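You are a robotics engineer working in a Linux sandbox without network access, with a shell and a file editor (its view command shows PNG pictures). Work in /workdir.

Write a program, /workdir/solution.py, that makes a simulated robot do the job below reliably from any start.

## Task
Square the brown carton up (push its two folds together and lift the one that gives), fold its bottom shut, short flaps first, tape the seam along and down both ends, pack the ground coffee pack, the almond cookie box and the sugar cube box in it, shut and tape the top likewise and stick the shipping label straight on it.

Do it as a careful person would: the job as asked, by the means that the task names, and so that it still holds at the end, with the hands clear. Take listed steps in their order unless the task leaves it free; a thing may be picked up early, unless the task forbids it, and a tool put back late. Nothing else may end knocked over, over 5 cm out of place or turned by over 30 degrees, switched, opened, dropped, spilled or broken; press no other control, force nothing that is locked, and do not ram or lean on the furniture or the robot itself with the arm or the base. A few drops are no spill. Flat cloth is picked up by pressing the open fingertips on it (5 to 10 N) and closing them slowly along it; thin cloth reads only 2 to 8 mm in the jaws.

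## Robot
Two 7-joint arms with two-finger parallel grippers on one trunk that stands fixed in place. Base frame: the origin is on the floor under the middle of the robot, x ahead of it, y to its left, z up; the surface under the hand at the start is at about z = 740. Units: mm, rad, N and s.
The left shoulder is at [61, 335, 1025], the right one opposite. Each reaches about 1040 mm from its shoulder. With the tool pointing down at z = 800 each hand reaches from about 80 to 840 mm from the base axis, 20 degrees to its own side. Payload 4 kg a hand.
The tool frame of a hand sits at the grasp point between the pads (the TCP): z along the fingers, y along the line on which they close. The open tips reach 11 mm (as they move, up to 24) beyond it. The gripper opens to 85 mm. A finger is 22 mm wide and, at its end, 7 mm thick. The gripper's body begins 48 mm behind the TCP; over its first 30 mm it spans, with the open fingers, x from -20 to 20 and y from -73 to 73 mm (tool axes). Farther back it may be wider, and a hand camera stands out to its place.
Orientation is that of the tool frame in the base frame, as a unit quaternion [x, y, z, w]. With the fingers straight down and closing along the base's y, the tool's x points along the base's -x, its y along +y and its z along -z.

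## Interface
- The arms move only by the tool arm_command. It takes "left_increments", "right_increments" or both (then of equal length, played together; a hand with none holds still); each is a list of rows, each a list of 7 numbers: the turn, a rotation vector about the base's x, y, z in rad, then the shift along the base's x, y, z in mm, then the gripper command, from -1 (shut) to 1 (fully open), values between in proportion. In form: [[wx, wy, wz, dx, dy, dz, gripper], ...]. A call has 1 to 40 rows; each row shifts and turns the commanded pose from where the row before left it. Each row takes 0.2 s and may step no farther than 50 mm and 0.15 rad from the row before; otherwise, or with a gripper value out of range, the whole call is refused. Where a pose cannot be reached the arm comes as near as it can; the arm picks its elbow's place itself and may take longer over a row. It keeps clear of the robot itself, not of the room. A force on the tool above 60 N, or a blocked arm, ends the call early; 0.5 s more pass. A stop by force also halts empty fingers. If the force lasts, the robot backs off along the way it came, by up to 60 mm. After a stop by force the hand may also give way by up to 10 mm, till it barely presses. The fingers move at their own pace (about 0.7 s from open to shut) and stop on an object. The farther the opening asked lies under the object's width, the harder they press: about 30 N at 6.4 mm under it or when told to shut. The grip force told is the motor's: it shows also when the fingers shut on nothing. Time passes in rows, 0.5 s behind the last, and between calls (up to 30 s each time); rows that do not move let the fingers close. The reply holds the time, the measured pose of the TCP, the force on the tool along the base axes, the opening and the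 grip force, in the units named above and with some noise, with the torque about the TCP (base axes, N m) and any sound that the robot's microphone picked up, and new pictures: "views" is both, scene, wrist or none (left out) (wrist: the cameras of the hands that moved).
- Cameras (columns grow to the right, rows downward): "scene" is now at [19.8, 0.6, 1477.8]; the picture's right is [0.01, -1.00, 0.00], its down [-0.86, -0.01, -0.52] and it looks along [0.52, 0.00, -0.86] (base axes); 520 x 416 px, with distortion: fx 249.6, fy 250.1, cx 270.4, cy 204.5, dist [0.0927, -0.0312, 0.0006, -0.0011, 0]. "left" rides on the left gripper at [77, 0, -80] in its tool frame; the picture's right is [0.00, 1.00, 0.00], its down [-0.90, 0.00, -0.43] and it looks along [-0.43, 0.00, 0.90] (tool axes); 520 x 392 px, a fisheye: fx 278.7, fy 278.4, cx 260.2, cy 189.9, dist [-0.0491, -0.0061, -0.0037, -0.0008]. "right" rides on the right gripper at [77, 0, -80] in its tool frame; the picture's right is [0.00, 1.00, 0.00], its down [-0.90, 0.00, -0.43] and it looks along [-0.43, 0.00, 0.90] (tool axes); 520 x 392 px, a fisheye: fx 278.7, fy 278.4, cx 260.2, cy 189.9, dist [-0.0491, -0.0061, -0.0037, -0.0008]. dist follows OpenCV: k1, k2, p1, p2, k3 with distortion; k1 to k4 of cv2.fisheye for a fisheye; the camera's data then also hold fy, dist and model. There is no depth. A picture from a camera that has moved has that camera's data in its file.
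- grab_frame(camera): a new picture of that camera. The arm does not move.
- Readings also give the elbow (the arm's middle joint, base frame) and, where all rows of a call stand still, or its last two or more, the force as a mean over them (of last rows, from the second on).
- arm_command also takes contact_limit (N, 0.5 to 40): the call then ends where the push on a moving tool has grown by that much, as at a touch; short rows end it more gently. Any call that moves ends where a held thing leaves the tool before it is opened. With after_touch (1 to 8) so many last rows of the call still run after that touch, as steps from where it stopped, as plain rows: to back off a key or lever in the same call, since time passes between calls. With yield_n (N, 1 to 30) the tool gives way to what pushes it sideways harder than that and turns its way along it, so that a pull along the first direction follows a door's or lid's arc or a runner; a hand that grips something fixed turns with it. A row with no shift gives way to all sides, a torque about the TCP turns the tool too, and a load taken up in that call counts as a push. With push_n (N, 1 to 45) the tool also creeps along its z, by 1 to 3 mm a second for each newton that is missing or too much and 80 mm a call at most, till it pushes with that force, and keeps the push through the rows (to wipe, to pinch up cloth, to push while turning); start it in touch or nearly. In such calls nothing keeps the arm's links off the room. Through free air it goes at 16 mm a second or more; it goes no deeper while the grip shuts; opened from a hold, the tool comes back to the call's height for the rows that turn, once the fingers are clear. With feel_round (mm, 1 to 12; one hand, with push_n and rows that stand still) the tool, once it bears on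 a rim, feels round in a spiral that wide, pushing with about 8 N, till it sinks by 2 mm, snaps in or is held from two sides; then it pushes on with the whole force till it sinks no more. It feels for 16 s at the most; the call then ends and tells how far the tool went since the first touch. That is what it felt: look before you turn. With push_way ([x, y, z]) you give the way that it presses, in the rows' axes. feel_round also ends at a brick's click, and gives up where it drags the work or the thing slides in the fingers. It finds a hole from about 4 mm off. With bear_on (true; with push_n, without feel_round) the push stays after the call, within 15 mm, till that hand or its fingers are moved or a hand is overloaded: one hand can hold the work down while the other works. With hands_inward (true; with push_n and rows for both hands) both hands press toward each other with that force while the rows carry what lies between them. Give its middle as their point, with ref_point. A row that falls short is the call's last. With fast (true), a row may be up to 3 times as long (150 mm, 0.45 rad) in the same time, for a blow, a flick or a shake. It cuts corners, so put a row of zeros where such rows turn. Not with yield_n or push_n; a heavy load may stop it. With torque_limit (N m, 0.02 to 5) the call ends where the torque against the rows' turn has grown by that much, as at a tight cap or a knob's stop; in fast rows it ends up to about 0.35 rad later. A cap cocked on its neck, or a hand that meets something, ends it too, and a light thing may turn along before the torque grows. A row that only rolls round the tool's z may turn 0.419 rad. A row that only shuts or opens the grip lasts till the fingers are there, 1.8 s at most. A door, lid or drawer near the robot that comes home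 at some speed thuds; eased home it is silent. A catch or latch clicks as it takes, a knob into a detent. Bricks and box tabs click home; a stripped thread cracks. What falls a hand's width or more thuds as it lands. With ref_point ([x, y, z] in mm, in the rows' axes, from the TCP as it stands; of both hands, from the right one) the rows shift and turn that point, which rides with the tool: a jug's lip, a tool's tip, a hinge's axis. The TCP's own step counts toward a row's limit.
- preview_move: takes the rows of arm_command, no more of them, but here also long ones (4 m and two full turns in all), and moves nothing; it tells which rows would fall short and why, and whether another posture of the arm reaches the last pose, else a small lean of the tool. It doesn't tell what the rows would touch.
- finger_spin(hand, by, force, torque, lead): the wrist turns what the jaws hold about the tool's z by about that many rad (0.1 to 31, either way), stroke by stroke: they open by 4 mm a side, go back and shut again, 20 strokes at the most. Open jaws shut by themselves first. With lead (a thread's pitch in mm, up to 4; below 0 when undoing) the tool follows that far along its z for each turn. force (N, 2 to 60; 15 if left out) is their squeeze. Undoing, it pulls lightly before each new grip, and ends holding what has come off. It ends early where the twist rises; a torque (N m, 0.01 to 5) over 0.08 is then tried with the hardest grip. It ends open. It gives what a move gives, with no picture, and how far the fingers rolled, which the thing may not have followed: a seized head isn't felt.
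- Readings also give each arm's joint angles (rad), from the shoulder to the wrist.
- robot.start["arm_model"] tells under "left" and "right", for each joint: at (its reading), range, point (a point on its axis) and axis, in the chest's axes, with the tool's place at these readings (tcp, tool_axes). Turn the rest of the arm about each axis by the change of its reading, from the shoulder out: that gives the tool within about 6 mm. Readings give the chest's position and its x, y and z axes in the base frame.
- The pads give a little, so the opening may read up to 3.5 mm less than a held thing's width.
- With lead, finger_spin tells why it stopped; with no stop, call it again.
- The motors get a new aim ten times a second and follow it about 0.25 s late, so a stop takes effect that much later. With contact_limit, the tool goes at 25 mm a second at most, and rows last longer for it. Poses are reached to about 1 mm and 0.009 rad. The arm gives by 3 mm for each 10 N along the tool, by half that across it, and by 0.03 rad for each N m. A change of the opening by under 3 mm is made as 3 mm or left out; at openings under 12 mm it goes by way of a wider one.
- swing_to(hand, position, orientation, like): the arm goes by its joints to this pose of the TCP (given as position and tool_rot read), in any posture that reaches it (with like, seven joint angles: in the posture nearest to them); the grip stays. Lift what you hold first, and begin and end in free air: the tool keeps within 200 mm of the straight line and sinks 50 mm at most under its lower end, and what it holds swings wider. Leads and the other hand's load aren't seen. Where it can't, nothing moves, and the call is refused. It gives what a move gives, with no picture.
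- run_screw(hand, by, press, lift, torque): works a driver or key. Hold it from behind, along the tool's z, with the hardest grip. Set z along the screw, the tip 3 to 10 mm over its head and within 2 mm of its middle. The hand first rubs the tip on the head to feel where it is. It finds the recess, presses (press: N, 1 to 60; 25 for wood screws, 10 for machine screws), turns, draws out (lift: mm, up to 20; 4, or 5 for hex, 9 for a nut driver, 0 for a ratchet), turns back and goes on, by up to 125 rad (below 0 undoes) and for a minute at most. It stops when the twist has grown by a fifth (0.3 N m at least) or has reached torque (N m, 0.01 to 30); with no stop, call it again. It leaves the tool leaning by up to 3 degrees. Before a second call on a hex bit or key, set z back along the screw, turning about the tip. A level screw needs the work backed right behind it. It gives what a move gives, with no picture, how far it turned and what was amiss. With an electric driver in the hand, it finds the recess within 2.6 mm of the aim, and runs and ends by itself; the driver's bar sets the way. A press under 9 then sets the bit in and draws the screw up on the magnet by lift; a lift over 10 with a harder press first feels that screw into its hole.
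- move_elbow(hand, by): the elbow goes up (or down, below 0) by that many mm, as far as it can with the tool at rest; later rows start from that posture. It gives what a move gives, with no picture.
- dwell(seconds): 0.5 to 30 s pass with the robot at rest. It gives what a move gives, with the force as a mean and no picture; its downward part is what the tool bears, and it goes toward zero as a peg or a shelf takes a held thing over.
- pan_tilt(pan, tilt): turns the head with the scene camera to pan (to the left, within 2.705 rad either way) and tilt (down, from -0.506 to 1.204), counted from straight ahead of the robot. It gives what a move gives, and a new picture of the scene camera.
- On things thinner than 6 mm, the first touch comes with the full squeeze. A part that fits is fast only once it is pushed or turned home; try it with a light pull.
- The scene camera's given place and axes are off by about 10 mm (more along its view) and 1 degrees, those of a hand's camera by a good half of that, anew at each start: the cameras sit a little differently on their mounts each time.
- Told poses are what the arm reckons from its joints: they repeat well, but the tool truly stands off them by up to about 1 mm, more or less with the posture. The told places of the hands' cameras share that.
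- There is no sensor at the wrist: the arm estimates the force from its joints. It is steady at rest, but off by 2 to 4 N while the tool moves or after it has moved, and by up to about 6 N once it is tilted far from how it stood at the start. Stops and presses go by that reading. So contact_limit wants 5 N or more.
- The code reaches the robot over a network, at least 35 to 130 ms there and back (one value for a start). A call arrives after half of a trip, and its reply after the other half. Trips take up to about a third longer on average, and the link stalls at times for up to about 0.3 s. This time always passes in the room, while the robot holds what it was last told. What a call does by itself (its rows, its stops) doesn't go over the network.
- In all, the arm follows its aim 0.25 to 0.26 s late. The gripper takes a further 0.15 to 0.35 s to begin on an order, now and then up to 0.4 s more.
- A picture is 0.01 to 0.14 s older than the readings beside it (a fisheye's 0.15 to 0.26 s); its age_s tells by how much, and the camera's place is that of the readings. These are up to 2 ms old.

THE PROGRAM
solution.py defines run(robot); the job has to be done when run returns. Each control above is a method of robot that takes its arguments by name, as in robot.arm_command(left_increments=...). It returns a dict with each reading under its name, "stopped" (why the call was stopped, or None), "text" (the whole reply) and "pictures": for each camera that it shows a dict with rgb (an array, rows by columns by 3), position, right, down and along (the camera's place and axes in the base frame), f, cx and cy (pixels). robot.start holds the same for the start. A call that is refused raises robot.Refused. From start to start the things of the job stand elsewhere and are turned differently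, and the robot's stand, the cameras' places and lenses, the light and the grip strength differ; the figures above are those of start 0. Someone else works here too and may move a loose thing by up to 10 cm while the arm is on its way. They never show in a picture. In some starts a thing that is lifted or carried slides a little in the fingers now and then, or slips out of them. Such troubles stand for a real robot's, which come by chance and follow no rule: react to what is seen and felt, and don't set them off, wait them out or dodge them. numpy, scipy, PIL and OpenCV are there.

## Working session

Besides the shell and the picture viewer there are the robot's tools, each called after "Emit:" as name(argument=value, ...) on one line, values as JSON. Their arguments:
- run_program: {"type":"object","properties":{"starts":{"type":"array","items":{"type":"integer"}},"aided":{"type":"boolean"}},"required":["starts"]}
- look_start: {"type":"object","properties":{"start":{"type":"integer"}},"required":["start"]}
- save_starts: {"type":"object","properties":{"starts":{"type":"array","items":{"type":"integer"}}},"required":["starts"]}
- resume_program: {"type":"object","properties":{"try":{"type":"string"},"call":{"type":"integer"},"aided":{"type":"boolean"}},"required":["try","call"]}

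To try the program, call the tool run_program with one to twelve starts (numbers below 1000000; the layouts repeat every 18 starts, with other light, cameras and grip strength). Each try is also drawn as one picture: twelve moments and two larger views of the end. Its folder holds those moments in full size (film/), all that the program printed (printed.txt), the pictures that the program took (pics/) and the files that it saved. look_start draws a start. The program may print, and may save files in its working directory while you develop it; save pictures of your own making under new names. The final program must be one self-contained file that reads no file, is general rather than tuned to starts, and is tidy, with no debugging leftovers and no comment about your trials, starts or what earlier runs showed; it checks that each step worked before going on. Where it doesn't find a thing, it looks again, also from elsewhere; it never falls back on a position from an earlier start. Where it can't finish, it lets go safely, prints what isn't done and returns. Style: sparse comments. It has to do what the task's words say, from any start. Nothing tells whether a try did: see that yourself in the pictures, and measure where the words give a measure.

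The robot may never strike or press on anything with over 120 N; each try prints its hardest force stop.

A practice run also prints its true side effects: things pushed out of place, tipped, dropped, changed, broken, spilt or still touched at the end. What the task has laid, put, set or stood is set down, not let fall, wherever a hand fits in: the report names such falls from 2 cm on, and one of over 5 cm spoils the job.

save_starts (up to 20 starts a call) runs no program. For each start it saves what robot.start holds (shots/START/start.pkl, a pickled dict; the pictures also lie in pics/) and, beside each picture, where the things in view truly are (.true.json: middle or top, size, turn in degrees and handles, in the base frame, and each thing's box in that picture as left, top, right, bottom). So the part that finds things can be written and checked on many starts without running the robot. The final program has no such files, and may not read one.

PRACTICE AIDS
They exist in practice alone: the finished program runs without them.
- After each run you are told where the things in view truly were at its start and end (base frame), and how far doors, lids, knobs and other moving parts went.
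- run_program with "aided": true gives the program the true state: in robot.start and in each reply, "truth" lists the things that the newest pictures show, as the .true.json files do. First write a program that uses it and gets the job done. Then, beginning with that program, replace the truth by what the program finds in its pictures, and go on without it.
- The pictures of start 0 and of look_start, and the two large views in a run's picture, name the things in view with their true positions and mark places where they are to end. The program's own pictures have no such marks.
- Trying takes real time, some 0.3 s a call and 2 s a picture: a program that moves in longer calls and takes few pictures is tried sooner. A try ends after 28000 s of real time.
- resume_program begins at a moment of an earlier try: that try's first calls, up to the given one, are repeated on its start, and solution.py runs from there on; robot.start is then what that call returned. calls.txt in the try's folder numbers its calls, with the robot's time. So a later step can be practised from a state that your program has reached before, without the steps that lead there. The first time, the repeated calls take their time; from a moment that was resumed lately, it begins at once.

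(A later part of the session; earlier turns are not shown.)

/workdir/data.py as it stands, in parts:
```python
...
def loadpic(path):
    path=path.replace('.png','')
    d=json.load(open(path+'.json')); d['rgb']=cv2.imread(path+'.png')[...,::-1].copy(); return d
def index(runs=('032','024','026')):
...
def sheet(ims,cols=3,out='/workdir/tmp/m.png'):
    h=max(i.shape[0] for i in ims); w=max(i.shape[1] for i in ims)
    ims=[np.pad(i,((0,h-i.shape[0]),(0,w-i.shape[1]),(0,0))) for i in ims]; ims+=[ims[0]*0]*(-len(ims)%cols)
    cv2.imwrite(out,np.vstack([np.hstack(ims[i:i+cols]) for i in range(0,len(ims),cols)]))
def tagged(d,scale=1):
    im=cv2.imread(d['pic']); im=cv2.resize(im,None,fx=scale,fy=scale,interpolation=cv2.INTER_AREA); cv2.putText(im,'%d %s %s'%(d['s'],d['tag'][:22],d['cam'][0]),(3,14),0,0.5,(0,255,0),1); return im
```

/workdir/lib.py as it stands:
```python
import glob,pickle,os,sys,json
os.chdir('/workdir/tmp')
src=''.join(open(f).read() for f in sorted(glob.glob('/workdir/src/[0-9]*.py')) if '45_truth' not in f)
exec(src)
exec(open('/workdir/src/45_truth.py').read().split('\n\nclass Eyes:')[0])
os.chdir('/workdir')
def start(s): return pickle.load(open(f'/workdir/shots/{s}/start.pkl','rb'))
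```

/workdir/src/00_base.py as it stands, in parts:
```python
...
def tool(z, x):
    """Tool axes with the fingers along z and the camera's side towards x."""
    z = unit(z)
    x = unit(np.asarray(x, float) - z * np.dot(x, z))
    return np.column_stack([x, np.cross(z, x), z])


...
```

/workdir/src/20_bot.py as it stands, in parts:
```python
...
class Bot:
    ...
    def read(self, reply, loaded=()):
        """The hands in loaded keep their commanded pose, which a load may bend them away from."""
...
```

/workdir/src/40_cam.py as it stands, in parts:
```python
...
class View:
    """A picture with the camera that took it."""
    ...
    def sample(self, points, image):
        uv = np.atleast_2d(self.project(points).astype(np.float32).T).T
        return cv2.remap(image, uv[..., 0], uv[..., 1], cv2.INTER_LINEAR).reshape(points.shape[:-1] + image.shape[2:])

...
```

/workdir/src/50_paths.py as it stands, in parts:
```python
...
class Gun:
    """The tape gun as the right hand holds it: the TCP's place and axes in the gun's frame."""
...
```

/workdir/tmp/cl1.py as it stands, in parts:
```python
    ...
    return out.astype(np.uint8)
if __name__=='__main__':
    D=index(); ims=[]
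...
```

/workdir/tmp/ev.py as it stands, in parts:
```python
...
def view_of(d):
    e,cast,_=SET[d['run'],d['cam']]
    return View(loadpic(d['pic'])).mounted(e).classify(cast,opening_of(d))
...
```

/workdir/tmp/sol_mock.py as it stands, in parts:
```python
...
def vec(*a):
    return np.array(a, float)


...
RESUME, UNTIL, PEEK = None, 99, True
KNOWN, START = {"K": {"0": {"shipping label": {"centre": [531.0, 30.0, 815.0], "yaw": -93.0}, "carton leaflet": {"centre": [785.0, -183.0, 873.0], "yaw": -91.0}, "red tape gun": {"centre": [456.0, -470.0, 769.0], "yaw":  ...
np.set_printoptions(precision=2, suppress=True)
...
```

```bash
cd /workdir; cat src/70_job.py
```

```text
class Job:
    def __init__(self, robot):
        self.bot = Bot(robot)
        self.eyes = Eyes(self.bot)
        self.places, self.box, self.depth = {}, None, None
        self.droops = (0, 35)

    def others(self, *names):
        return {k: v for k, v in self.places.items() if k not in names}

    def park(self, *hands):
        spots = {h: vec(450, -60 + 440 * SIDE[h], 1060) for h in hands}
        paths = {h: [(p, FORWARD, 85)] for h, p in spots.items() if norm(p - self.bot.p[h]) > 10}
        if paths:
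            self.bot.travel(paths)

    def survey(self):
        """Finds all things from the head, then has the hands' cameras look closer."""
        bot = self.bot
        self.park(*HANDS)
        self.eyes.calibrate()
        self.places = self.eyes.survey()
        left = [n for n in self.places if n != "leaflet"]
        for _ in range(4):
            poses = {}
            for h in HANDS:
                own = np.array([middle(n, self.places[n]) for n in left if (n in ("flat carton", "tape gun")) == (h == "right")])
                if len(own):
                    ahead = own[own[:, 0] > own[:, 0].max() - 270]
                    poses[h] = vec(np.clip(ahead[:, 0].mean() + 40, 380, 690), (ahead[:, 1].min() + ahead[:, 1].max()) / 2, SAFE)
            if len(poses) == 2:
                poses["left"][1] = max(poses["left"][1], poses["right"][1] + 260)
            bot.travel({h: [reaching(h, (p, FORWARD, 85))] for h, p in poses.items()}, settle=1)
            for h in poses:
                seen = self.eyes.closer(h, {n: self.places[n] for n in left})
                self.places.update(seen)
                left = [n for n in left if n not in seen]
            if not left:
                break
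        self.depth = ground(self.places)

    def refind(self, name, cams):
        """Looks at a thing once more; tells whether it still lies where it did."""
        before, now = self.places[name], self.eyes.find(name, self.places[name], cams)
        if now is None:
            self.park(*HANDS)
            now = self.eyes.search(name)
        self.places[name] = now
        return norm(now.c - before.c) < 14 and abs(wrap(now.yaw - before.yaw)) < 6

    def clear(self):
        """Sets aside those of the goods that lie where the carton has to stand or that it would put out of reach."""
        bot = self.bot
        spot = working_place(bot.arm, self.others("flat carton", *GOODS), self.depth, RIM_UP, self.droops)
        for k, (name, size) in enumerate(GOODS.items()):
            place, room = self.places[name], Room({**self.others("flat carton", *list(GOODS)[:k + 1]), "open carton": spot})
            free = Room({"open carton": spot}).gap(place.put(footprint(size))) > 40
            if free and (grasping(bot.arm, room, place, size) or dragging(bot.arm, room, self.depth, place, size)):
                continue
            h = self.pick(name)
            goal = spare_place(bot.arm, h, Room({**self.others(name), "open carton": spot}), self.depth, size)
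            dbg("   aside", name, h, goal.c, goal.yaw)
            self.put_down(h, grasp_pose(goal, size), size, 130)
            self.places[name] = goal
            self.refind(name, [h])

    def slide(self, goal):
        """Drags the flat carton under the fingertips of both hands."""
        bot, flat = self.bot, self.places["flat carton"]
        turn = wrap(-90 - (flat.yaw + goal.yaw) / 2)

        def way(h, z):
            return [press_pose(h, slide_place(self.places["flat carton"], goal, k), turn, z) for k in np.linspace(0, 1, 6)]
        bot.travel({h: way(h, 110)[:1] + way(h, 6) for h in HANDS}, 880, settle=1)
        if not self.refind("flat carton", HANDS):
            return
        bot.both(lambda h: way(h, 25)[:1], step=30)
        bot.both(lambda h: way(h, 5.5)[:1], step=6, settle=1)
        bot.both(lambda h: way(h, 5.5), step=18, turn=0.08, settle=1)
        bot.both(lambda h: way(h, 110)[-1:], settle=1)
        self.places["flat carton"] = goal
        self.refind("flat carton", HANDS)

    def square(self):
        """Pushes the folds together, lifts the left one and bends it past upright so that the tube stays open."""
        bot = self.bot
        for _ in range(6):
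            flat = self.places["flat carton"]
            goal = squaring_place(bot.arm, self.places)
            if goal is not flat:
                self.slide(goal)
                continue

            def folds(h, z=0, gap=8):
                flat = self.places["flat carton"]
                return shifted(lifter_pose(flat, 0, 200 + gap) if h == "left" else blocker_pose(flat, 0, gap + 1), Z * z)
            ways = opening_paths(flat)
            bot.travel({h: [folds(h, 85), folds(h), *ways[h][::4], ways[h][-1]] for h in HANDS}, 870, settle=1)
            if not self.refind("flat carton", HANDS):
                continue
            bot.both(lambda h: [folds(h, 62)])
            if not bot.both(lambda h: [folds(h)], step=8, touch=12) and bot.both(lambda h: [folds(h, 0, -9)], step=4, touch=8):
                break
            bot.both(lambda h: [shifted(bot.pose(h), Z * 90)])
        else:
            raise Trouble("the flat carton can't be taken by its folds")
        flat = self.places["flat carton"]
        flat = flat.moved(flat.local((bot.p["left"] + bot.p["right"]) / 2)[0] - 70, 0)
        bot.play(opening_paths(flat), step=25, settle=1)
        dbg_peek(bot, "open")
        bot.go("right", bending_pose(flat, 105, 35), bending_pose(flat, 105, 10), step=40)
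        bot.go("right", *(bending_pose(flat, a) for a in (105, 109, 114)), step=8)
        dbg_peek(bot, "taken")
        bot.play({"left": [shifted(bot.pose("left"), Z * 30 - flat.e1 * 60)], "right": [bending_pose(flat, a) for a in (120, 125, 129)]}, step=20, settle=1)
        dbg_peek(bot, "bent")
        bot.wait(12)
        bot.go("right", *(bending_pose(flat, a) for a in range(125, 99, -5)), bending_pose(flat, 94, 8), bending_pose(flat, 92, 45), step=14)
        self.box = flat.moved(170 - SHOVE, 0, 90)
        dbg_peek(bot, "free")
        del self.places["flat carton"]

    def look_over(self, state, top):
        """Measures the carton from above with the right hand's camera; the left hand waits beside it."""
        p = self.bot.p["left"]
        aside = vec(430, max(p[1], self.box.c[1] + 270), max(p[2], 1000))
        self.bot.travel({"right": [overlook_pose(self.box, top)], "left": [(aside, FORWARD, 85)]}, 1000, settle=1)
        box = self.eyes.carton(state, self.box, "right")
        if box is None:
            raise Trouble("the carton isn't seen " + state)
        self.box = box

    def carry(self, path, down):
        """Takes the carton between both hands along path(hand, gap) and sets it down at down(hand, lift, gap)."""
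        bot = self.bot
        bot.travel({h: [shifted(path(h, 45)[0], Z * 60), *path(h, -6)[::3], down(h, 0, -6), down(h, 60, 45)] for h in HANDS})
        bot.both(lambda h: path(h, 45)[:1] + path(h, 22)[:1], settle=3)
        free = dict(bot.force)
        for gap in (-6, -10, -14):
            bot.both(lambda h: path(h, gap)[:1], step=6, settle=3)
            squeeze = np.mean([(bot.force[h] - free[h]) @ self.box.e2 * SIDE[h] for h in HANDS])
            dbg("   squeeze %.1f at %d" % (squeeze, gap))
            if squeeze > 6:
                break
        else:
            raise Trouble("the hands don't hold the carton")
        ways = {h: path(h, gap) + [down(h, 12, gap)] for h in HANDS}
        for k in range(0, len(ways["left"]), 5):
            bot.both(lambda h: ways[h][k:k + 5], step=22, turn=0.1, settle=1)
            give = norm(bot.p["left"] - bot.p["right"]) - norm(bot.aim["left"][0] - bot.aim["right"][0])
            dbg("   give %.1f" % give)
            if give < 3 and not bot.last["stopped"] and not MOCK:
                raise Slipped("the carton slipped from between the hands")
        dbg_peek(bot, "over")
        bot.both(lambda h: [down(h, -2, gap)], step=4, settle=1)
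        dbg_peek(bot, "set")
        bot.both(lambda h: [shifted(bot.pose(h), down(h, 0, 8)[0] - down(h, 0, gap)[0])], step=8)
        bot.both(lambda h: [down(h, 25, 30), down(h, 130, 60)], step=35)

    def stand(self):
        """Squares the tube between the hands and stands it bottom up."""
        self.look_over("lying", 208)
        tube, spot = self.box, working_place(self.bot.arm, self.places, self.depth, RIM_DOWN, self.droops)
        self.carry(lambda h, gap: standing_path(h, tube, spot, gap), lambda h, lift, gap: clamp_pose(h, spot, 121 + lift, 180, gap, *STAND_HOLD))
        self.box = spot
        self.look_over("open, bottom up", 241)

    def flip(self):
        self.look_over("shut, bottom up", RIM_DOWN + 4)
        box, spot = self.box, working_place(self.bot.arm, self.places, self.depth, RIM_UP, self.droops)
        self.carry(lambda h, gap: flipping_path(h, box, spot, gap), lambda h, lift, gap: clamp_pose(h, spot, 55 + lift, 0, gap, *FLIP_HOLD))
        self.box = spot

    def turn(self, spot):
        """Moves the upright carton to another place."""
        box = self.box
        self.carry(lambda h, gap: [clamp_pose(h, box.toward(spot, k), 55 + lift, 0, gap, *FLIP_HOLD) for k, lift in ((0, 0), (0, 12), (0.5, 12))],
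                   lambda h, lift, gap: clamp_pose(h, spot, 55 + lift, 0, gap, *FLIP_HOLD))
        self.box = spot

    def spread(self, rim, angle):
        """Bends the long flaps outward: their creases give, and there is room for a hand."""
        bot, flaps = self.bot, spread_flaps(self.box, rim)
        bot.travel({h: [shifted(f.pose(0, 8), Z * 60 - f.out * 50), f.pose(0, 8), f.pose(angle)] for h, f in flaps.items()}, TABLE + rim + 144)
        bot.both(lambda h: [shifted(flaps[h].pose(0, 8), Z * 50), flaps[h].pose(0, 8)], step=20)
        bot.both(lambda h: [flaps[h].pose(a) for a in np.linspace(0, angle, 6)], step=14, settle=angle // 14)
        dbg_peek(bot, "spread")
        bot.both(lambda h: [flaps[h].pose(0.7 * angle), flaps[h].pose(0.4 * angle), shifted(flaps[h].pose(0.35 * angle), Z * 80)], step=25)
        self.look_over("open" if rim == RIM_UP else "open, bottom up", rim + 70)

    def shut(self, rim, splay):
        """Folds the short flaps, then the long ones, which stand out by up to splay; the left hand stays on the seam."""
        bot, box = self.bot, self.box
        short, long = short_flaps(box, rim), long_flaps(box, rim)

        def fold(h):
            return [long[h].pose(a) for a in range(-splay, 91, 15)] + [long[h].pose(90, -3 - 5 * (h == "left"))]
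        span, side = span_pose(box, rim), side_pose(box, rim)
        onto = [reaching("left", (span[0] + Z * 85 + box.e2 * 40, tool(-Z, -box.e1 - box.e2), 85)), reaching("left", shifted(span, Z * 55))]
        ways = {h: [shifted(f.pose(0, 22), Z * 50), f.pose(0, 22), f.pose(120), *long[h].approach(splay), long[h].pose(90)] for h, f in short.items()}
        ways["left"] += [*onto, span, side]
        bot.travel(ways, TABLE + rim + 120)
        bot.both(lambda h: [short[h].pose(0, 22)], step=25)
        bot.both(lambda h: [short[h].pose(a) for a in range(0, 121, 15)], step=14, settle=12)
        dbg_peek(bot, "short")
        press = tips_at(tool(-Z, -box.e2), box.at(0, -38, rim - 24), 85)
        off = {h: [f.pose(70), shifted(f.pose(60), Z * 75)] for h, f in short.items()}
        bot.play({"left": off["left"] + long["left"].approach(splay), "right": off["right"] + [shifted(press, Z * 115), shifted(press, Z * 70)]}, step=40)
        bot.go("right", press, step=14, settle=1)
        dbg_peek(bot, "pressed")
        bot.go("left", *fold("left"), step=16, settle=1)
        dbg_peek(bot, "long 1")
        bot.go("right", shifted(press, Z * 115), *long["right"].approach(splay))
        bot.go("right", *fold("right"), step=16, settle=6)
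        dbg_peek(bot, "long 2")
        off = {h: [f.pose(60), shifted(f.pose(45), Z * 40)] for h, f in long.items()}
        bot.play({"left": off["left"] + onto[:1], "right": off["right"] + [(box.at(0, -210, rim + 130), FORWARD, 60)]})
        bot.go("left", onto[1], settle=2)
        free = bot.force["left"][2]
        bot.go("left", shifted(span, Z * 20), shifted(span, -Z * 15), step=12, settle=3)
        bot.shift("left", Z * np.clip((bot.force["left"][2] - free - 24) / 2, -8, 5), settle=3)
        dbg_peek(bot, "span %.1f" % (bot.force["left"][2] - free))
        box = self.eyes.carton("shut, bottom up" if rim == RIM_DOWN else "shut", box, "left")
        if box is None or not 10 < bot.force["left"][2] - free < 40:
            raise Trouble("the flaps don't shut")
        self.box = box

    def fetch_gun(self, then):
        bot = self.bot

        def grip(z):
            gun = self.places["tape gun"]
            return gun.at(*GUN_GRIP[:2], 29 + GUN_GRIP[2] + z), gun.R @ FORWARD, 55
        for _ in range(4):
            bot.travel({"right": [grip(110), grip(0), grip(250), *then]}, 960, settle=1)
            if not self.refind("tape gun", ["right"]):
                continue
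            bot.go("right", grip(50))
            if not bot.go("right", grip(0), step=8, touch=15) and 16 < bot.jaws("right", 0, 6) < 28:
                bot.go("right", (*grip(120)[:2], 0), (*grip(270)[:2], 0), step=35, settle=2, carrying=True)
                return self.eyes.gun(Gun())
            bot.jaws("right", 55)
        raise Trouble("the tape gun can't be taken")

    def return_gun(self, gun):
        """Lowers the gun onto its place; if its nose hangs, it turns level in the fingers as it lands."""
        bot, home = self.bot, self.places["tape gun"].moved(0.3 * gun.droop, 0)

        def grip(z):
            return home.at(*gun.p[:2], max(29 + gun.p[2], 27) + z), home.R @ FORWARD, 0
        hang = 205 * sind(max(gun.droop, 0))
        bot.travel({"right": [grip(250), grip(0)]}, carrying=True)
        bot.go("right", grip(hang + 20), carrying=True)
        bot.go("right", grip(0), step=10, settle=1)
        bot.jaws("right", 55)
        bot.shift("right", Z * 110, settle=1)
        self.refind("tape gun", ["right"])

    def tape(self, rim):
        """Rolls tape up the far wall, along the seam and down the near wall, and cuts it there."""
        bot, box, top = self.bot, self.box, rim + 4
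        gun = self.fetch_gun(Gun(droop=np.mean(self.droops)).course(box, top, FAR_LEAN))

        def roll(*marks, **how):
            """Returns how far the roller is held off its last mark, along the carton's axes."""
            bot.go("right", *(gun.pose(box, *m) for m in marks), carrying=True, **how)
            dbg_roller(bot, gun, box, marks[-1])
            return box.local(gun.roller(bot.p["right"], bot.R["right"])) - (marks[-1][0], 0, marks[-1][1])

        def lay(where, *marks, **how):
            bot.heard = ""
            give = roll(*marks, settle=2, **how)
            if "rip" not in bot.heard:
                dbg("   NO RIP", where)
            return give
        bot.travel({"right": gun.course(box, top, FAR_LEAN)}, carrying=True)
        roll((140, top + 20, FAR_LEAN), (130, top - 50, FAR_LEAN), step=30, settle=2)
        gun = self.eyes.gun(gun)
        far = 108
        for _ in range(4):
            give = roll((far, top - 50, FAR_LEAN), step=4, settle=2)[0]
            if give > 6.5:
                break
            far -= min(8.5 - give, 7)
        else:
            raise Trouble("the tape gun doesn't meet the carton")
        lay("up the far end", (far, top - 3, FAR_LEAN), step=6)
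        over = top + 6
        give = lay("onto the top", (far, top, FAR_LEAN), (far - 2, top + 4, FAR_LEAN), (far - 6, over, FAR_LEAN), (80, over, FAR_LEAN), step=4)[2]
        over += np.clip(give - 4, -4, 4)
        roll((78, over, FAR_LEAN))
        dbg_peek(bot, "on top", "left")
        side = side_pose(box, rim)
        bot.play({"left": [shifted(span_pose(box, rim), Z * 12), (side[0] + box.e2 * 40 - box.e1 * 60 + Z * 60, tool(-Z - box.e2 * 0.5, -box.e1 - box.e2), 85),
                           shifted(side, Z * 15)], "right": [bot.pose("right")]}, carrying="right")
        bot.go("left", shifted(side, -Z * 19), step=10, settle=2)
        dbg_peek(bot, "side", "left")
        gun = self.eyes.gun(gun)
        lay("along the seam", (0, over, FAR_LEAN), step=8)
        lay("along the seam", (-96, over, NEAR_LEAN), step=8)
        dbg_peek(bot, "near")
        free = roll((-105, over, NEAR_LEAN), (-113, top + 4, NEAR_LEAN), (-117, top - 1, NEAR_LEAN), (-117, top - 6, NEAR_LEAN), step=3, settle=2)[0]
        dbg_peek(bot, "round")
        near = -110
        for _ in range(4):
            give = free - roll((near, top - 6, NEAR_LEAN), step=3, settle=2)[0]
            if give > 3.5:
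                break
            near += min(2 * (4.5 - give), 4)
        lay("down the near end", (near, top - 35, NEAR_LEAN), step=5)
        lay("down the near end", (near, top - 62, NEAR_LEAN), step=5)
        dbg_peek(bot, "down")
        for push, depth, lean in ((0, 61, -46), (0, 56, -42), (0, 52, -38), (2, 49, -35), (4, 46, -32)):
            roll((near + push, top - depth, lean), step=6, settle=2)
            if "snap" in bot.heard:
                break
        else:
            dbg("   NO SNAP")
        roll((-135, top - 55, -38), step=8)
        dbg_peek(bot, "cut")
        roll((-135, top - 30, -30, -120), (-80, top + 20, -25, -170), step=30)
        self.droops = (gun.droop,)
        bot.go("left", shifted(side, Z * 30 + box.e2 * 30), shifted(side, Z * 100 + box.e2 * 80))
        self.return_gun(gun)
        dbg_inspect(self, rim)

    def drag(self, name, room):
        bot, size = self.bot, GOODS[name]
        choice = dragging(bot.arm, room, self.depth, self.places[name], size)
        if not choice:
            raise Trouble("the %s is out of reach" % name)
        h, R, d = choice
        dbg("   drag", name, h, d)

        def over(z):
            return drag_pose(R, self.places[name], size, z)
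        self.park(OTHER[h])
        bot.travel({h: [over(90), over(0), shifted(over(0), d), shifted(over(150), d)]}, 990, settle=1)
        if self.refind(name, [h]):
            bot.go(h, over(15), step=30)
            if bot.go(h, over(-8), step=4, touch=5):
                bot.go(h, shifted(bot.pose(h), -Z * 3), shifted(bot.pose(h), d - Z * 3), step=8, settle=1)
                self.places[name] = Place(*(self.places[name].c + d)[:2], self.places[name].yaw)
            bot.shift(h, Z * 110, settle=1)
            self.refind(name, [h])

    def pick(self, name, then=()):
        """Takes one of the goods with a hand that also reaches the poses in then, and tells which; one that lies badly is dragged first."""
        bot, size = self.bot, GOODS[name]

        def grasp(z):
            return grasp_pose(self.places[name], size, z)
        for _ in range(8):
            room = Room({**self.others(name), **({"open carton": self.box} if self.box else {})})
            choice = grasping(bot.arm, room, self.places[name], size, then)
            if not choice:
                self.drag(name, room)
                continue
            h, self.places[name] = choice
            self.park(OTHER[h])
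            bot.travel({h: [grasp(85), grasp(0), grasp(200)]}, 990, settle=1)
            if not self.refind(name, [h]):
                continue
            bot.go(h, grasp(35))
            if not bot.go(h, grasp(0), step=8, touch=10) and abs(bot.jaws(h, size[1] - 8) + 1.5 - size[1]) < 5:
                bot.go(h, (*grasp(215)[:2], bot.grip[h]), step=35, settle=1, carrying=True)
                return h
            bot.jaws(h, size[1] + 18)
        raise Trouble("the %s can't be taken" % name)

    def put_down(self, h, pose, size, height):
        """Brings one of the goods from that height over the pose down to it, till it touches, and lets go."""
        bot, down = self.bot, (*pose[:2], self.bot.grip[h])
        bot.travel({h: [shifted(down, Z * height), down]}, 965, carrying=True)
        bot.go(h, shifted(down, Z * 14), step=20, carrying=True)
        bot.go(h, shifted(down, -Z * 3), step=4, touch=6)
        dbg_peek(bot, "stowed", h)
        bot.jaws(h, size[1] + 12)
        bot.shift(h, Z * height, step=30, settle=1)

    def pack(self):
        for name, along, level in (("ground coffee pack", 36, FLOOR), ("almond cookie box", -36, FLOOR), ("sugar cube box", 31, FLOOR + 40)):
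            size = GOODS[name]
            h = self.pick(name, [shifted(stow_pose(self.box, size, along, level), Z * (200 - level))])
            self.eyes.held(h, name)
            self.put_down(h, stow_pose(self.box, size, along, level), size, 200 - level)
            del self.places[name]
            self.eyes.carton("open", self.box, h)

    def label(self):
        """Takes the label by its free end, holds it to a long flap while the other hand sticks it, then presses it all over."""
        bot, top = self.bot, RIM_UP + 4
        self.look_over("shut", top)
        spot = labelling_place(bot.arm, self.places, self.box)
        if spot is not self.box:
            self.turn(spot)
            self.look_over("shut", top)
        self.park("right")
        box, goal = self.box, self.box.moved(0, 38)
        for _ in range(4):
            way = label_path(self.places["label"], box)
            bot.travel({"left": way}, 960)
            bot.go("left", way[1], settle=1)
            if self.refind("label", ["left"]):
                break
        else:
            raise Trouble("the label can't be taken")
        label = self.places["label"]
        beside, on, lay = label_poses(label, goal, top)
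        bot.go("left", beside, step=25)
        bot.go("left", on, step=10, settle=1)
        bot.jaws("left", 0, 5)
        bot.shift("left", Z * 20, step=7)
        bot.go("left", (*shifted(dipped(on, 125, 27), -label.e1 * 20)[:2], 0), step=30, settle=1)
        self.eyes.held("left", "label")
        bot.travel({"left": [dipped(lay, 80, 20), shifted(lay, Z * 30), lay, shifted(lay, -box.e1 * 40)]}, 930, step=35, carrying=True)
        bot.go("left", shifted(lay, Z * 30), step=25)
        finger = tips_at(tool(-Z + box.e2 * 0.6, -box.e2), goal.at(28, -5, top), 0, 11)
        bot.travel({"right": [shifted(finger, Z * 80 - box.e2 * 50), finger]}, 960)
        bot.go("left", lay, step=8, settle=1)
        dbg_peek(bot, "label down", "right")
        bot.go("right", shifted(finger, Z * 25), step=25)
        bot.go("right", shifted(finger, -Z * 8), step=4, touch=8)
        bot.go("left", (lay[0] + Z * 3, lay[1], 16), settle=3)
        bot.shift("left", -box.e1 * 40, step=6)
        dbg_peek(bot, "label free", "right")
        bot.play({"left": [dipped(shifted(bot.pose("left"), box.e1 * 15), 60, 20)], "right": [shifted(finger, Z * 40)]})
        bot.go("left", tips_at(tool(-Z - box.e2 * 0.5, box.e1), box.at(20, 220, top + 110), 16), strict=False)
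        R = tool(-Z, box.e1)
        for a in (36, 0, -36):
            dab = tips_at(R, goal.at(a, 0, top), 26)
            bot.go("right", shifted(dab, Z * 25), shifted(dab, Z * 8), step=25)
            bot.go("right", shifted(dab, -Z * 10), step=4, touch=8)
            bot.go("right", shifted(dab, Z * 25), step=15)
        bot.travel({"right": [overlook_pose(box, top - 40)]}, 900, settle=1)
        self.eyes.carton("shut", box, "right")
        self.park("right")

    def steps(self):
        return (("finding the things", lambda: (self.survey(), self.clear())), ("squaring the carton", self.square), ("standing it bottom up", self.stand),
                ("folding the bottom", lambda: (self.spread(RIM_DOWN, 45), self.shut(RIM_DOWN, 30))), ("taping the bottom", lambda: self.tape(RIM_DOWN)),
                ("turning the carton over", self.flip), ("opening the top", lambda: self.spread(RIM_UP, 85)), ("packing", self.pack),
                ("folding the top", lambda: self.shut(RIM_UP, SPLAY)), ("taping the top", lambda: self.tape(RIM_UP)), ("labelling", self.label))


def middle(name, place):
    return place.at(70 * (name == "flat carton"), 0)


def run(robot):
    robot = dbg_robot(robot)
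    job = Job(robot)
    steps = job.steps()
    for k, (name, step) in enumerate(steps):
        if dbg_stage(job, k, name): continue
        try:
            step()
        except (Trouble, robot.Refused) as trouble:
            dbg_fail(job, trouble)
            print("Stopped: %s. Not done: %s." % (trouble, ", ".join(n for n, _ in steps[k:])))
            return
    dbg_stage(job, len(steps), "end")
```

```bash
cd /workdir; cat mk.py mockall.sh tmp/ev.py tmp/s1.py tmp/s2.py tmp/s3.py; ls; cat lg tl
```

```text
"""mk.py [truth|final] [until=K] [resume=RUN:STAGE] [nopeek] -> solution.py"""
import sys,re,glob,py_compile,pickle,base64
a=sys.argv[1:]; opt=dict(x.split('=') for x in a if '=' in x)
files=sorted(glob.glob('/workdir/src/[0-9]*.py'))
if 'truth' in a: files=[f for f in files if '44_eyes' not in f]
if 'final' in a: files=[f for f in files if '05_dbg' not in f and '45_truth' not in f]
parts=[open(f).read() for f in files]
if 'truth' not in a: parts=[p.split('\n\nclass Eyes:\n    """Stand-in')[0] for p in parts]
s=''.join(parts)
if 'final' in a: s=''.join(l for l in s.splitlines(True) if not re.search(r'\bdbg\w*\(',l))
r=None
if 'resume' in opt:
    run,k=opt['resume'].split(':'); r=open(f'/workdir/runs/{run}/stage{k}.txt').read(); print('resume at call',pickle.loads(base64.b64decode(r))['calls'])
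s=s.replace('RESUME, UNTIL, PEEK = None, 99, True','RESUME, UNTIL, PEEK = %r, %s, %s'%(r,opt.get('until',99),'nopeek' not in a))
s=s.replace('KNOWN, START = None','KNOWN, START = '+open('/workdir/tmp/known.json').read())
out=opt.get('out','/workdir/solution.py'); open(out,'w').write(s); py_compile.compile(out,doraise=True); print(s.count('\n'),'lines')
#!/bin/bash
cd /workdir; python3 mk.py truth out=tmp/sol_mock.py >/dev/null || exit
(python3 mock.py ${1:-35} 0 2 4 6 8 10 12 14 16 > tmp/k1 2>&1 & python3 mock.py ${2:-0} 1 3 5 7 9 11 13 15 17 > tmp/k2 2>&1; wait); cat tmp/k1 tmp/k2 | sed -e 's/left/L/g;s/right/R/g' -e 's/ calls=[0-9]* cpu=[0-9]*//' | grep -v '^ *$' | cut -c1-200
exec(open('/workdir/data.py').read())
RUNS=('032','024','026','033')
def setups(D):
    f='/workdir/tmp/setups.pkl'; S=pickle.load(open(f,'rb')) if os.path.exists(f) else {}
    for run in sorted(set(d['run'] for d in D)):
        for cam in HANDS+('scene',):
            if (run,cam) in S: continue
            L=[d for d in D if d['run']==run and d['cam']==cam]
            if cam=='scene': S[run,cam]=(np.zeros(6),View(loadpic(L[0]['pic'])).cast(),1); continue
            V=[View(loadpic(d['pic'])) for d in L if re.match('cal|closer|carton lying|carton open, b|carton shut' if cam=='right' else 'cal|closer|carton shut',d['tag'])][:6]
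            if not V: continue
            e,c=mount_error(V); S[run,cam]=(e,tuple(np.median([v.cast() for v in V[:3]],0)),c)
    pickle.dump(S,open(f,'wb')); return S
def opening_of(d):
    t=d['tag']
    if 'opening' in d: return d['opening']
    if t.startswith('gun'): return 21
    calls=LOGW.setdefault(d['run'],[(int(m[0]),float(m[1]),float(m[2])) for m in re.findall(r'^#(\d+) .*?\|l .*? w(\d+) \|r .*? w(\d+)',open('/workdir/runs/%s/log.txt'%d['run']).read(),re.M)])
    c=[c for c in calls if c[0]<=d['call']]
    return c[-1][1+(d['cam']=='right')] if c and d['cam']!='scene' else 85
LOGW={}
def view_of(d):
    e,cast,_=SET[d['run'],d['cam']]
    return View(loadpic(d['pic'])).mounted(e).classify(cast,opening_of(d))
def draw(v,parts,scale=1,col=(0,255,0),im=None):
    im=cv2.resize(v.rgb[...,::-1],None,fx=scale,fy=scale,interpolation=cv2.INTER_CUBIC) if im is None else im
    for kind,w,P in parts:
        if w<0: continue
        ax=tool(P.mean(0)-v.eye,v.axes[:,0]); q=(P-v.eye)@ax; i=cv2.convexHull((q[:,:2]/q[:,2:]*300).astype(np.float32),returnPoints=False)[:,0]
        Q=np.vstack([np.linspace(a,b,8) for a,b in zip(P[i],np.roll(P[i],-1,0))])
        cv2.polylines(im,[np.round(((v.project(Q)+0.5)*scale-0.5)*16).astype(np.int32)],True,col,1,cv2.LINE_AA,4)
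    return im
D=index(RUNS); SET=setups(D)
KN=eval(open('/workdir/tmp/known.json').read())
def first(d): return {k.replace('brown carton ',''):v for k,v in KN['K'][str(d['s']%18)].items()}
for k,v in json.load(open('/workdir/tmp/leaf.json')).items(): KN['K'][k].setdefault('carton leaflet',v)
for d in D:
    if d['tag'] in ('survey','cal','closer','calibrate'):
        for k,v in d['truth'].items(): KN['K'][str(d['s']%18)].setdefault(k,v)
exec(open('/workdir/tmp/ev.py').read())
import time
rows={}
for d in [d for d in D if d['tag']=='survey']:
    v=view_of(d); t=time.time()
    for n in LOOKS:
        c=candidates(v,LOOKS[n],vec(900,-200,0) if n=='leaflet' else vec(720,-150,0),350 if n=='leaflet' else 520,range(-72,73,8) if n in('leaflet','label') else range(0,180 if n in GOODS else 360,10))
        p,q,a=locate([v],n,c); T=true_place(n,first(d)) or true_place(n,d['truth'])
        if T is None: continue
        e=np.r_[(p.c-T.c)[:2],wrap(p.yaw-T.yaw,180 if n in GOODS else 360),q,a]; rows.setdefault(n,[]).append(e)
        if norm(e[:2])>45 or abs(e[2])>8: print(d['run'],n,e)
print(time.time()-t)
for n,r in rows.items(): r=np.array(r); print(n,'med',np.median(r,0),'sd',r.std(0)[:3],'minq %.2f'%r[:,3].min())
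exec(open('/workdir/tmp/ev.py').read())
rows={}; rng=np.random.default_rng(0); OUT=[]
names=sys.argv[1].split(',')
for d in D:
    if d['cam']=='scene' or d['run'][:3]=='026' or not d['tag'].startswith(('closer','find','cal')) or d['tag']=='calibrate': continue
    v=None
    for n in LOOKS:
        if not any(k in n for k in names) or d['tag'].startswith('find') and d['tag']!='find '+n: continue
        T=true_place(n,d['truth'])
        if T is None: continue
        v=v or view_of(d); P=np.vstack([p for k,w,p in placed(LOOKS[n],T) if w>0]); mid=P.mean(0)
        if not d['tag'].startswith('find') and (v.sample(P*0.9+mid*0.1,v.maps['any']).mean()<0.85 or norm(mid-v.eye)>450): continue
        p,q,a=locate([v],n,[T.moved(*rng.normal(size=2)*8,rng.normal()*3)])
        e=np.r_[T.local(p.c)[:2],wrap(p.yaw-T.yaw),q,(p.c-T.c)@v.tool[:,:2],norm(mid-v.eye)]; rows.setdefault((n,d['tag'][:4]=='find'),[]).append(e); OUT.append((d,n,p,T,e))
        if norm(e[:2])>6 or abs(e[2])>3.5: print(d['run'],d['tag'],d['cam'],n,e)
for n,r in sorted(rows.items()): r=np.array(r); print(n,len(r),'med',np.median(r,0),'sd',1.48*np.median(np.abs(r-np.median(r,0)),0)[:3],'minq %.2f'%r[:,3].min())
pickle.dump([(d,n,(*p.c[:2],p.yaw),(*T.c[:2],T.yaw),e) for d,n,p,T,e in OUT],open('tmp/fits_%s.pkl'%names[0],'wb'))
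exec(open('/workdir/tmp/ev.py').read())
rows={}; rng=np.random.default_rng(0); ims=[]
for i,d in enumerate(D):
    if not d['tag'].startswith('carton') or d['cam']=='scene' or not re.search(sys.argv[1],d['tag']+' '+d['cam']): continue
    st=d['tag'][7:]; TT={**D[i+1]['truth'],**d['truth']}; T=true_box(TT,st=='lying')
    if T is None: continue
    v=view_of(d); g=T.moved(*rng.normal(size=2)*6,rng.normal()*2); rim=RIM_DOWN if 'bottom' in st else RIM_UP
    if st=='lying': shape=lambda x:placed(tube_looks(),Place(*x)); x0,steps=[],[]
    elif 'open' in st: shape=lambda x:placed(open_looks(rim,x[4:]),Place(*x[:3]),x[3]); x0,steps=[0,5,5,20,20],[2,15,15,15,15]
    else: shape=lambda x:placed(shut_looks(rim+4,'ink' if d['cam']=='left' else 'tape'),Place(*x[:3]),x[3]); x0,steps=[0],[2]
    x,q,a=match([v],shape,[*g.c[:2],g.yaw,*x0],[8,8,4,*steps],50)
    p=Place(*x[:3]); e=np.r_[T.local(p.c)[:2],wrap(p.yaw-T.yaw),q,x[3:]]; rows.setdefault((st,d['cam']),[]).append(e)
    bad=norm(e[:2])>5 or abs(e[2])>2
    if bad: print(d['run'],d['tag'],d['cam'],e.round(1),'%.2f'%q)
    ims.append((-norm(e[:2])-2*abs(e[2]),cv2.resize(draw(v,shape(x),2),None,fx=0.375,fy=0.375,interpolation=cv2.INTER_AREA)))
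for n,r in sorted(rows.items()): r=np.array(r); print(n,len(r),'med',np.median(r,0),'sd',1.48*np.median(np.abs(r-np.median(r,0)),0)[:3],'minq %.2f'%r[:,3].min())
sheet([i[1] for i in sorted(ims,key=lambda i:i[0])[:8]],4,sys.argv[2])
__pycache__
build.sh
cutexp.py
data.py
dev
dv.py
ed.py
kmap.py
known.py
lg
lib.py
maps.py
maps2.py
mk.py
mock.py
mockall.sh
mont.py
pics
runs
shots
solution.py
src
start0
tl
tmp
tools_view.py
walls.py
#!/bin/bash
# lg RUN_start FROM TO : compact log
grep -v "^        q" runs/$1/log.txt | sed -e 's/stopped in //' -e 's/the force on the tool changed by as muc[a-z]*/touch/' -e 's/ \(bb\|bt\|fb\|ft\|lb\|lt\|rb\|rt\)=-\?[01]\b//g' | sed -n "${2:-1},${3:-400}p" | cut -c1-${4:-150}
#!/bin/bash
# tl RUN_start STAGE [from-pattern]: tape log
grep -v "^        q" runs/$1/log.txt | sed -n "/^== $2/,/^== $(($2+1))/p" | sed -n "/${3:-==}/,\$p" | grep -E "roller|NO |gun droop|heard|STOP|FAIL" | sed -e 's/|l [^|]*|r//' -e 's/^#[0-9]* tape:[0-9]* //' | cut -c1-100
```

```bash
cd /workdir; cat data.py | head -50; (time python3 tmp/s1.py) > tmp/o1 2>&1 & (time python3 tmp/s2.py flat,gun,label) > tmp/o2 2>&1; wait; cat tmp/o1 tmp/o2 | cut -c1-160
```

```text
exec(open('/workdir/lib.py').read())
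import re
def loadpic(path):
    path=path.replace('.png','')
    d=json.load(open(path+'.json')); d['rgb']=cv2.imread(path+'.png')[...,::-1].copy(); return d
def index(runs=('032','024','026')):
    out=[]
    for r in sorted(sum((glob.glob('/workdir/runs/%s_start*'%x) for x in runs),[])):
        pics=sorted(glob.glob(r+'/pics/*.png'),key=lambda p:int(os.path.basename(p).split('_')[0]))[3:]
        lines=[json.loads(l) for l in open(r+'/seen.jsonl')]
        if len(pics)!=len(lines): print('mismatch',r,len(pics),len(lines))
        for p,d in zip(pics,lines):
            assert d['cam'] in p,(p,d['cam'])
            d.update(pic=p,run=os.path.basename(r),s=int(r.split('start')[1])); out.append(d)
    return out
def sheet(ims,cols=3,out='/workdir/tmp/m.png'):
    h=max(i.shape[0] for i in ims); w=max(i.shape[1] for i in ims)
    ims=[np.pad(i,((0,h-i.shape[0]),(0,w-i.shape[1]),(0,0))) for i in ims]; ims+=[ims[0]*0]*(-len(ims)%cols)
    cv2.imwrite(out,np.vstack([np.hstack(ims[i:i+cols]) for i in range(0,len(ims),cols)]))
def tagged(d,scale=1):
    im=cv2.imread(d['pic']); im=cv2.resize(im,None,fx=scale,fy=scale,interpolation=cv2.INTER_AREA); cv2.putText(im,'%d %s %s'%(d['s'],d['tag'][:22],d['cam'][0]),(3,14),0,0.5,(0,255,0),1); return im
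032_start10 leaflet [  59.61  -17.93   -1.07    0.47 2869.  ]
032_start12 tape gun [ -36.56   34.51   -1.7     0.54 1047.  ]
032_start12 leaflet [ -44.27   26.19    0.75    0.51 4007.  ]
032_start12 almond cookie box [-28.98   6.87   9.44   0.65 936.  ]
032_start5 almond cookie box [ -4.88  -6.99  10.86   0.66 683.6 ]
032_start5 sugar cube box [ -2.39  -7.34 -18.49   0.78 505.1 ]
032_start6 sugar cube box [ 11.29   6.08  16.43   0.77 330.9 ]
032_start8 sugar cube box [ -2.57  -1.39 -12.02   0.83 632.5 ]
033_start7 sugar cube box [ -3.47 -18.47  12.39   0.75 624.6 ]
5.417633056640625
flat carton med [  -0.6     1.09   -0.03    0.84 5310.  ] sd [13.19 10.57  0.63] minq 0.73
tape gun med [  0.73   1.37  -0.59   0.73 778.5 ] sd [15.56 14.59  1.23] minq 0.54
label med [  8.15   1.86  -0.03   0.76 776.75] sd [17.42 10.75  2.21] minq 0.70
leaflet med [  13.5     4.27   -1.17    0.53 2963.  ] sd [22.09 12.15  1.  ] minq 0.44
ground coffee pack med [  4.07   1.21   0.83   0.9  822.  ] sd [13.9  10.25  1.58] minq 0.87
almond cookie box med [  3.35   1.65   1.11   0.84 727.8 ] sd [14.16  9.7   3.79] minq 0.65
sugar cube box med [  6.46  -0.05   1.86   0.86 541.3 ] sd [15.61 10.42  7.19] minq 0.75

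real	1m40.379s
user	1m39.893s
sys	0m0.118s
024_start17 find label left label [ -0.34  12.59  -0.63   0.86   3.56   0.03 195.82]
024_start9 closer right flat carton [ -5.79   3.08  -0.74   0.96   3.6   -5.48 406.  ]
032_start12 find label left label [ -1.41  10.07  -4.92   0.87   1.82  -2.43 206.71]
032_start13 find label left label [ -1.36   6.75  -3.86   0.86   0.83  -1.62 194.62]
032_start15 find label left label [ -1.82   5.95  -3.8    0.85   0.12  -1.53 215.12]
032_start6 find label left label [ -2.19   7.43  -4.36   0.86   0.23  -1.9  207.38]
033_start1 cal left flat carton [  7.88   1.77  -0.13   0.93   5.85   2.59 444.25]
033_start1 cal left label [  6.23  -1.38   0.29   0.86   5.75  -0.57 403.98]
033_start7 cal right label [  6.52  -0.79  -1.61   0.81   5.24   3.96 290.61]
('flat carton', False) 16 med [ -0.1    2.12  -0.26   0.93   2.59   0.01 408.73] sd [3.23 2.64 0.37] minq 0.93
('flat carton', True) 1 med [ -1.27   1.62  -0.14   0.96   1.61  -1.29 248.57] sd [0. 0. 0.] minq 0.96
('label', False) 68 med [  1.02   0.62  -0.28   0.81   0.74  -0.32 333.33] sd [1.73 1.62 0.61] minq 0.62
('label', True) 7 med [ -1.36   6.75  -3.8    0.86   1.82  -1.53 207.38] sd [1.22 2.58 1.65] minq 0.84
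('tape gun', False) 14 med [  0.39   0.5   -0.35   0.82   0.36  -0.62 366.13] sd [1.5  2.26 0.53] minq 0.71
('tape gun', True) 40 med [  1.31   0.08  -0.26   0.86   1.31  -0.08 183.64] sd [0.76 0.45 0.32] minq 0.79

real	0m13.844s
user	0m13.100s
sys	0m0.498s
```

```bash
cd /workdir; cat tmp/v2.py; python3 - <<'E'
exec(open('/workdir/data.py').read())
D=index(('032',))
L=[d for d in D if d['s'] in (2,13) and (d['tag'] in('gun','peek on top','peek side')) and d['cam']!='scene']
print([(d['s'],d['tag'],d['cam']) for d in L][:12])
sheet([tagged(d,0.62) for d in L[:5]+L[10:15]],5)
E
grep -h "gun droop" runs/032_start{2,13}/log.txt
```

```text
exec(open('/workdir/data.py').read())
D=index()
import sys
run=sys.argv[1]; pat=sys.argv[2]; cols=int(sys.argv[3]); sc=float(sys.argv[4]); n=int(sys.argv[5]) if len(sys.argv)>5 else 99
L=[d for d in D if re.search(run,d['run']+'$') and re.search(pat,d['tag']+' '+d['cam'])]
print(len(L)); sheet([tagged(d,sc) for d in L[:n]],cols)
[(13, 'gun', 'right'), (13, 'gun', 'right'), (13, 'peek on top', 'left'), (13, 'peek side', 'left'), (13, 'gun', 'right'), (13, 'gun', 'right'), (13, 'gun', 'right'), (13, 'peek on top', 'left'), (13, 'peek side', 'left'), (13, 'gun', 'right'), (2, 'gun', 'right'), (2, 'gun', 'right')]
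   gun droop 4.3 grip [-43.5 -17.    1.2]
   gun droop 4.3 grip [-43.1 -17.    0.9]
   gun droop 4.1 grip [-44.2 -17.9   1.2]
   gun droop 36.2 grip [-60.1 -16.2  24.7]
   gun droop 36.2 grip [-60.9 -16.9  24.8]
   gun droop 36.4 grip [-61.1 -18.1  24.5]
   gun droop 1.1 grip [-43.5 -17.7   1. ]
   gun droop 1.9 grip [-43.5 -16.9   1.8]
   gun droop 1.7 grip [-44.2 -17.4   1.4]
   gun droop 1.0 grip [-41.8 -17.7   1.9]
   gun droop 0.9 grip [-41.9 -17.    1.9]
   gun droop 0.5 grip [-42.4 -17.    1.7]
```

View /workdir/tmp/m.png

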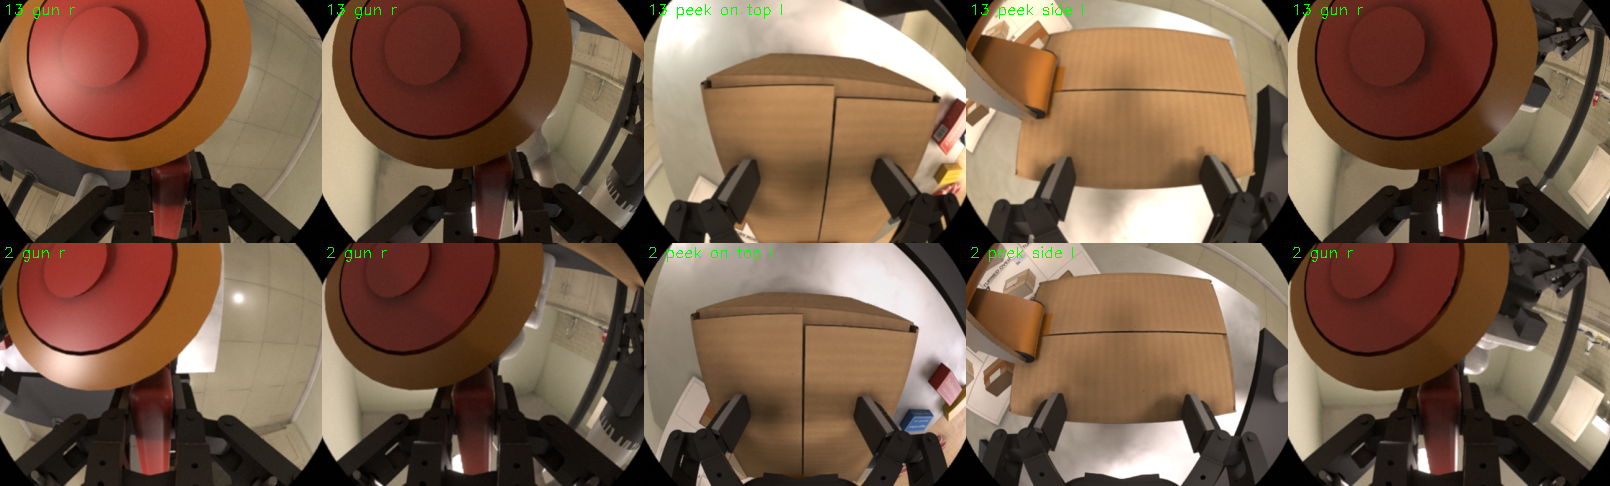

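```bash
cd /workdir; cat > tmp/g1.py <<'E'
exec(open('/workdir/tmp/ev.py').read())
G=[]
for i,d in enumerate(D):
    if d['tag']=='gun' and d['cam']=='right':
        t=d['truth'].get('red tape gun') or (D[i+1]['tag']=='gun' and D[i+1]['cam']=='scene' and D[i+1]['truth'].get('red tape gun'))
        if not t: continue
        v0=View(loadpic(d['pic'])); R,p=v0.tool,v0.tcp
        c,h=R.T@(vec(*t['centre'])-p),R.T@(vec(*t['handles'][0])-p)
        droop=math.degrees(math.atan2((c-h)[2],(c-h)[0])); g=-Gun(droop=droop).R@c
        G.append((d,g,droop))
def world(v,g,droop,P): return v.tcp+(P-Z*29-g)@Gun(droop=droop).R@v.tool.T
if __name__=='__main__' and len(sys.argv)>1:
    print(len(G),np.round(sorted(g[2] for g in G)))
    G.sort(key=lambda g:g[2]); ims=[]
    for d,g,dr in G[::len(G)//8][:8]+G[-2:]:
        v=view_of(d); a,b=np.meshgrid(np.arange(100,-60,-0.5),np.arange(80,-70,-0.5),indexing='ij')
        im=v.sample(world(v,g,dr,np.dstack([a,b,0*a+53])),v.rgb)[...,::-1].copy()
        for r in (37,54): cv2.circle(im,(140,128),r*2,(0,255,0),1)
        cv2.putText(im,'%s %.0f'%(d['run'][9:],dr),(3,310),0,0.5,(0,255,0),1); ims.append(im)
    sheet(ims,5)
E
python3 tmp/g1.py 1
```

```text
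66 [-1. -0.  0.  0.  1.  1.  1.  1.  1.  1.  2.  2.  2.  4.  4.  4.  4.  4.
  4.  4.  4.  6.  7.  7.  7.  7. 20. 21. 21. 23. 23. 34. 34. 34. 34. 34.
 34. 35. 35. 35. 35. 35. 35. 35. 35. 35. 35. 35. 35. 35. 35. 35. 36. 36.
 36. 36. 36. 36. 36. 36. 36. 36. 36. 36. 36. 36.]
```

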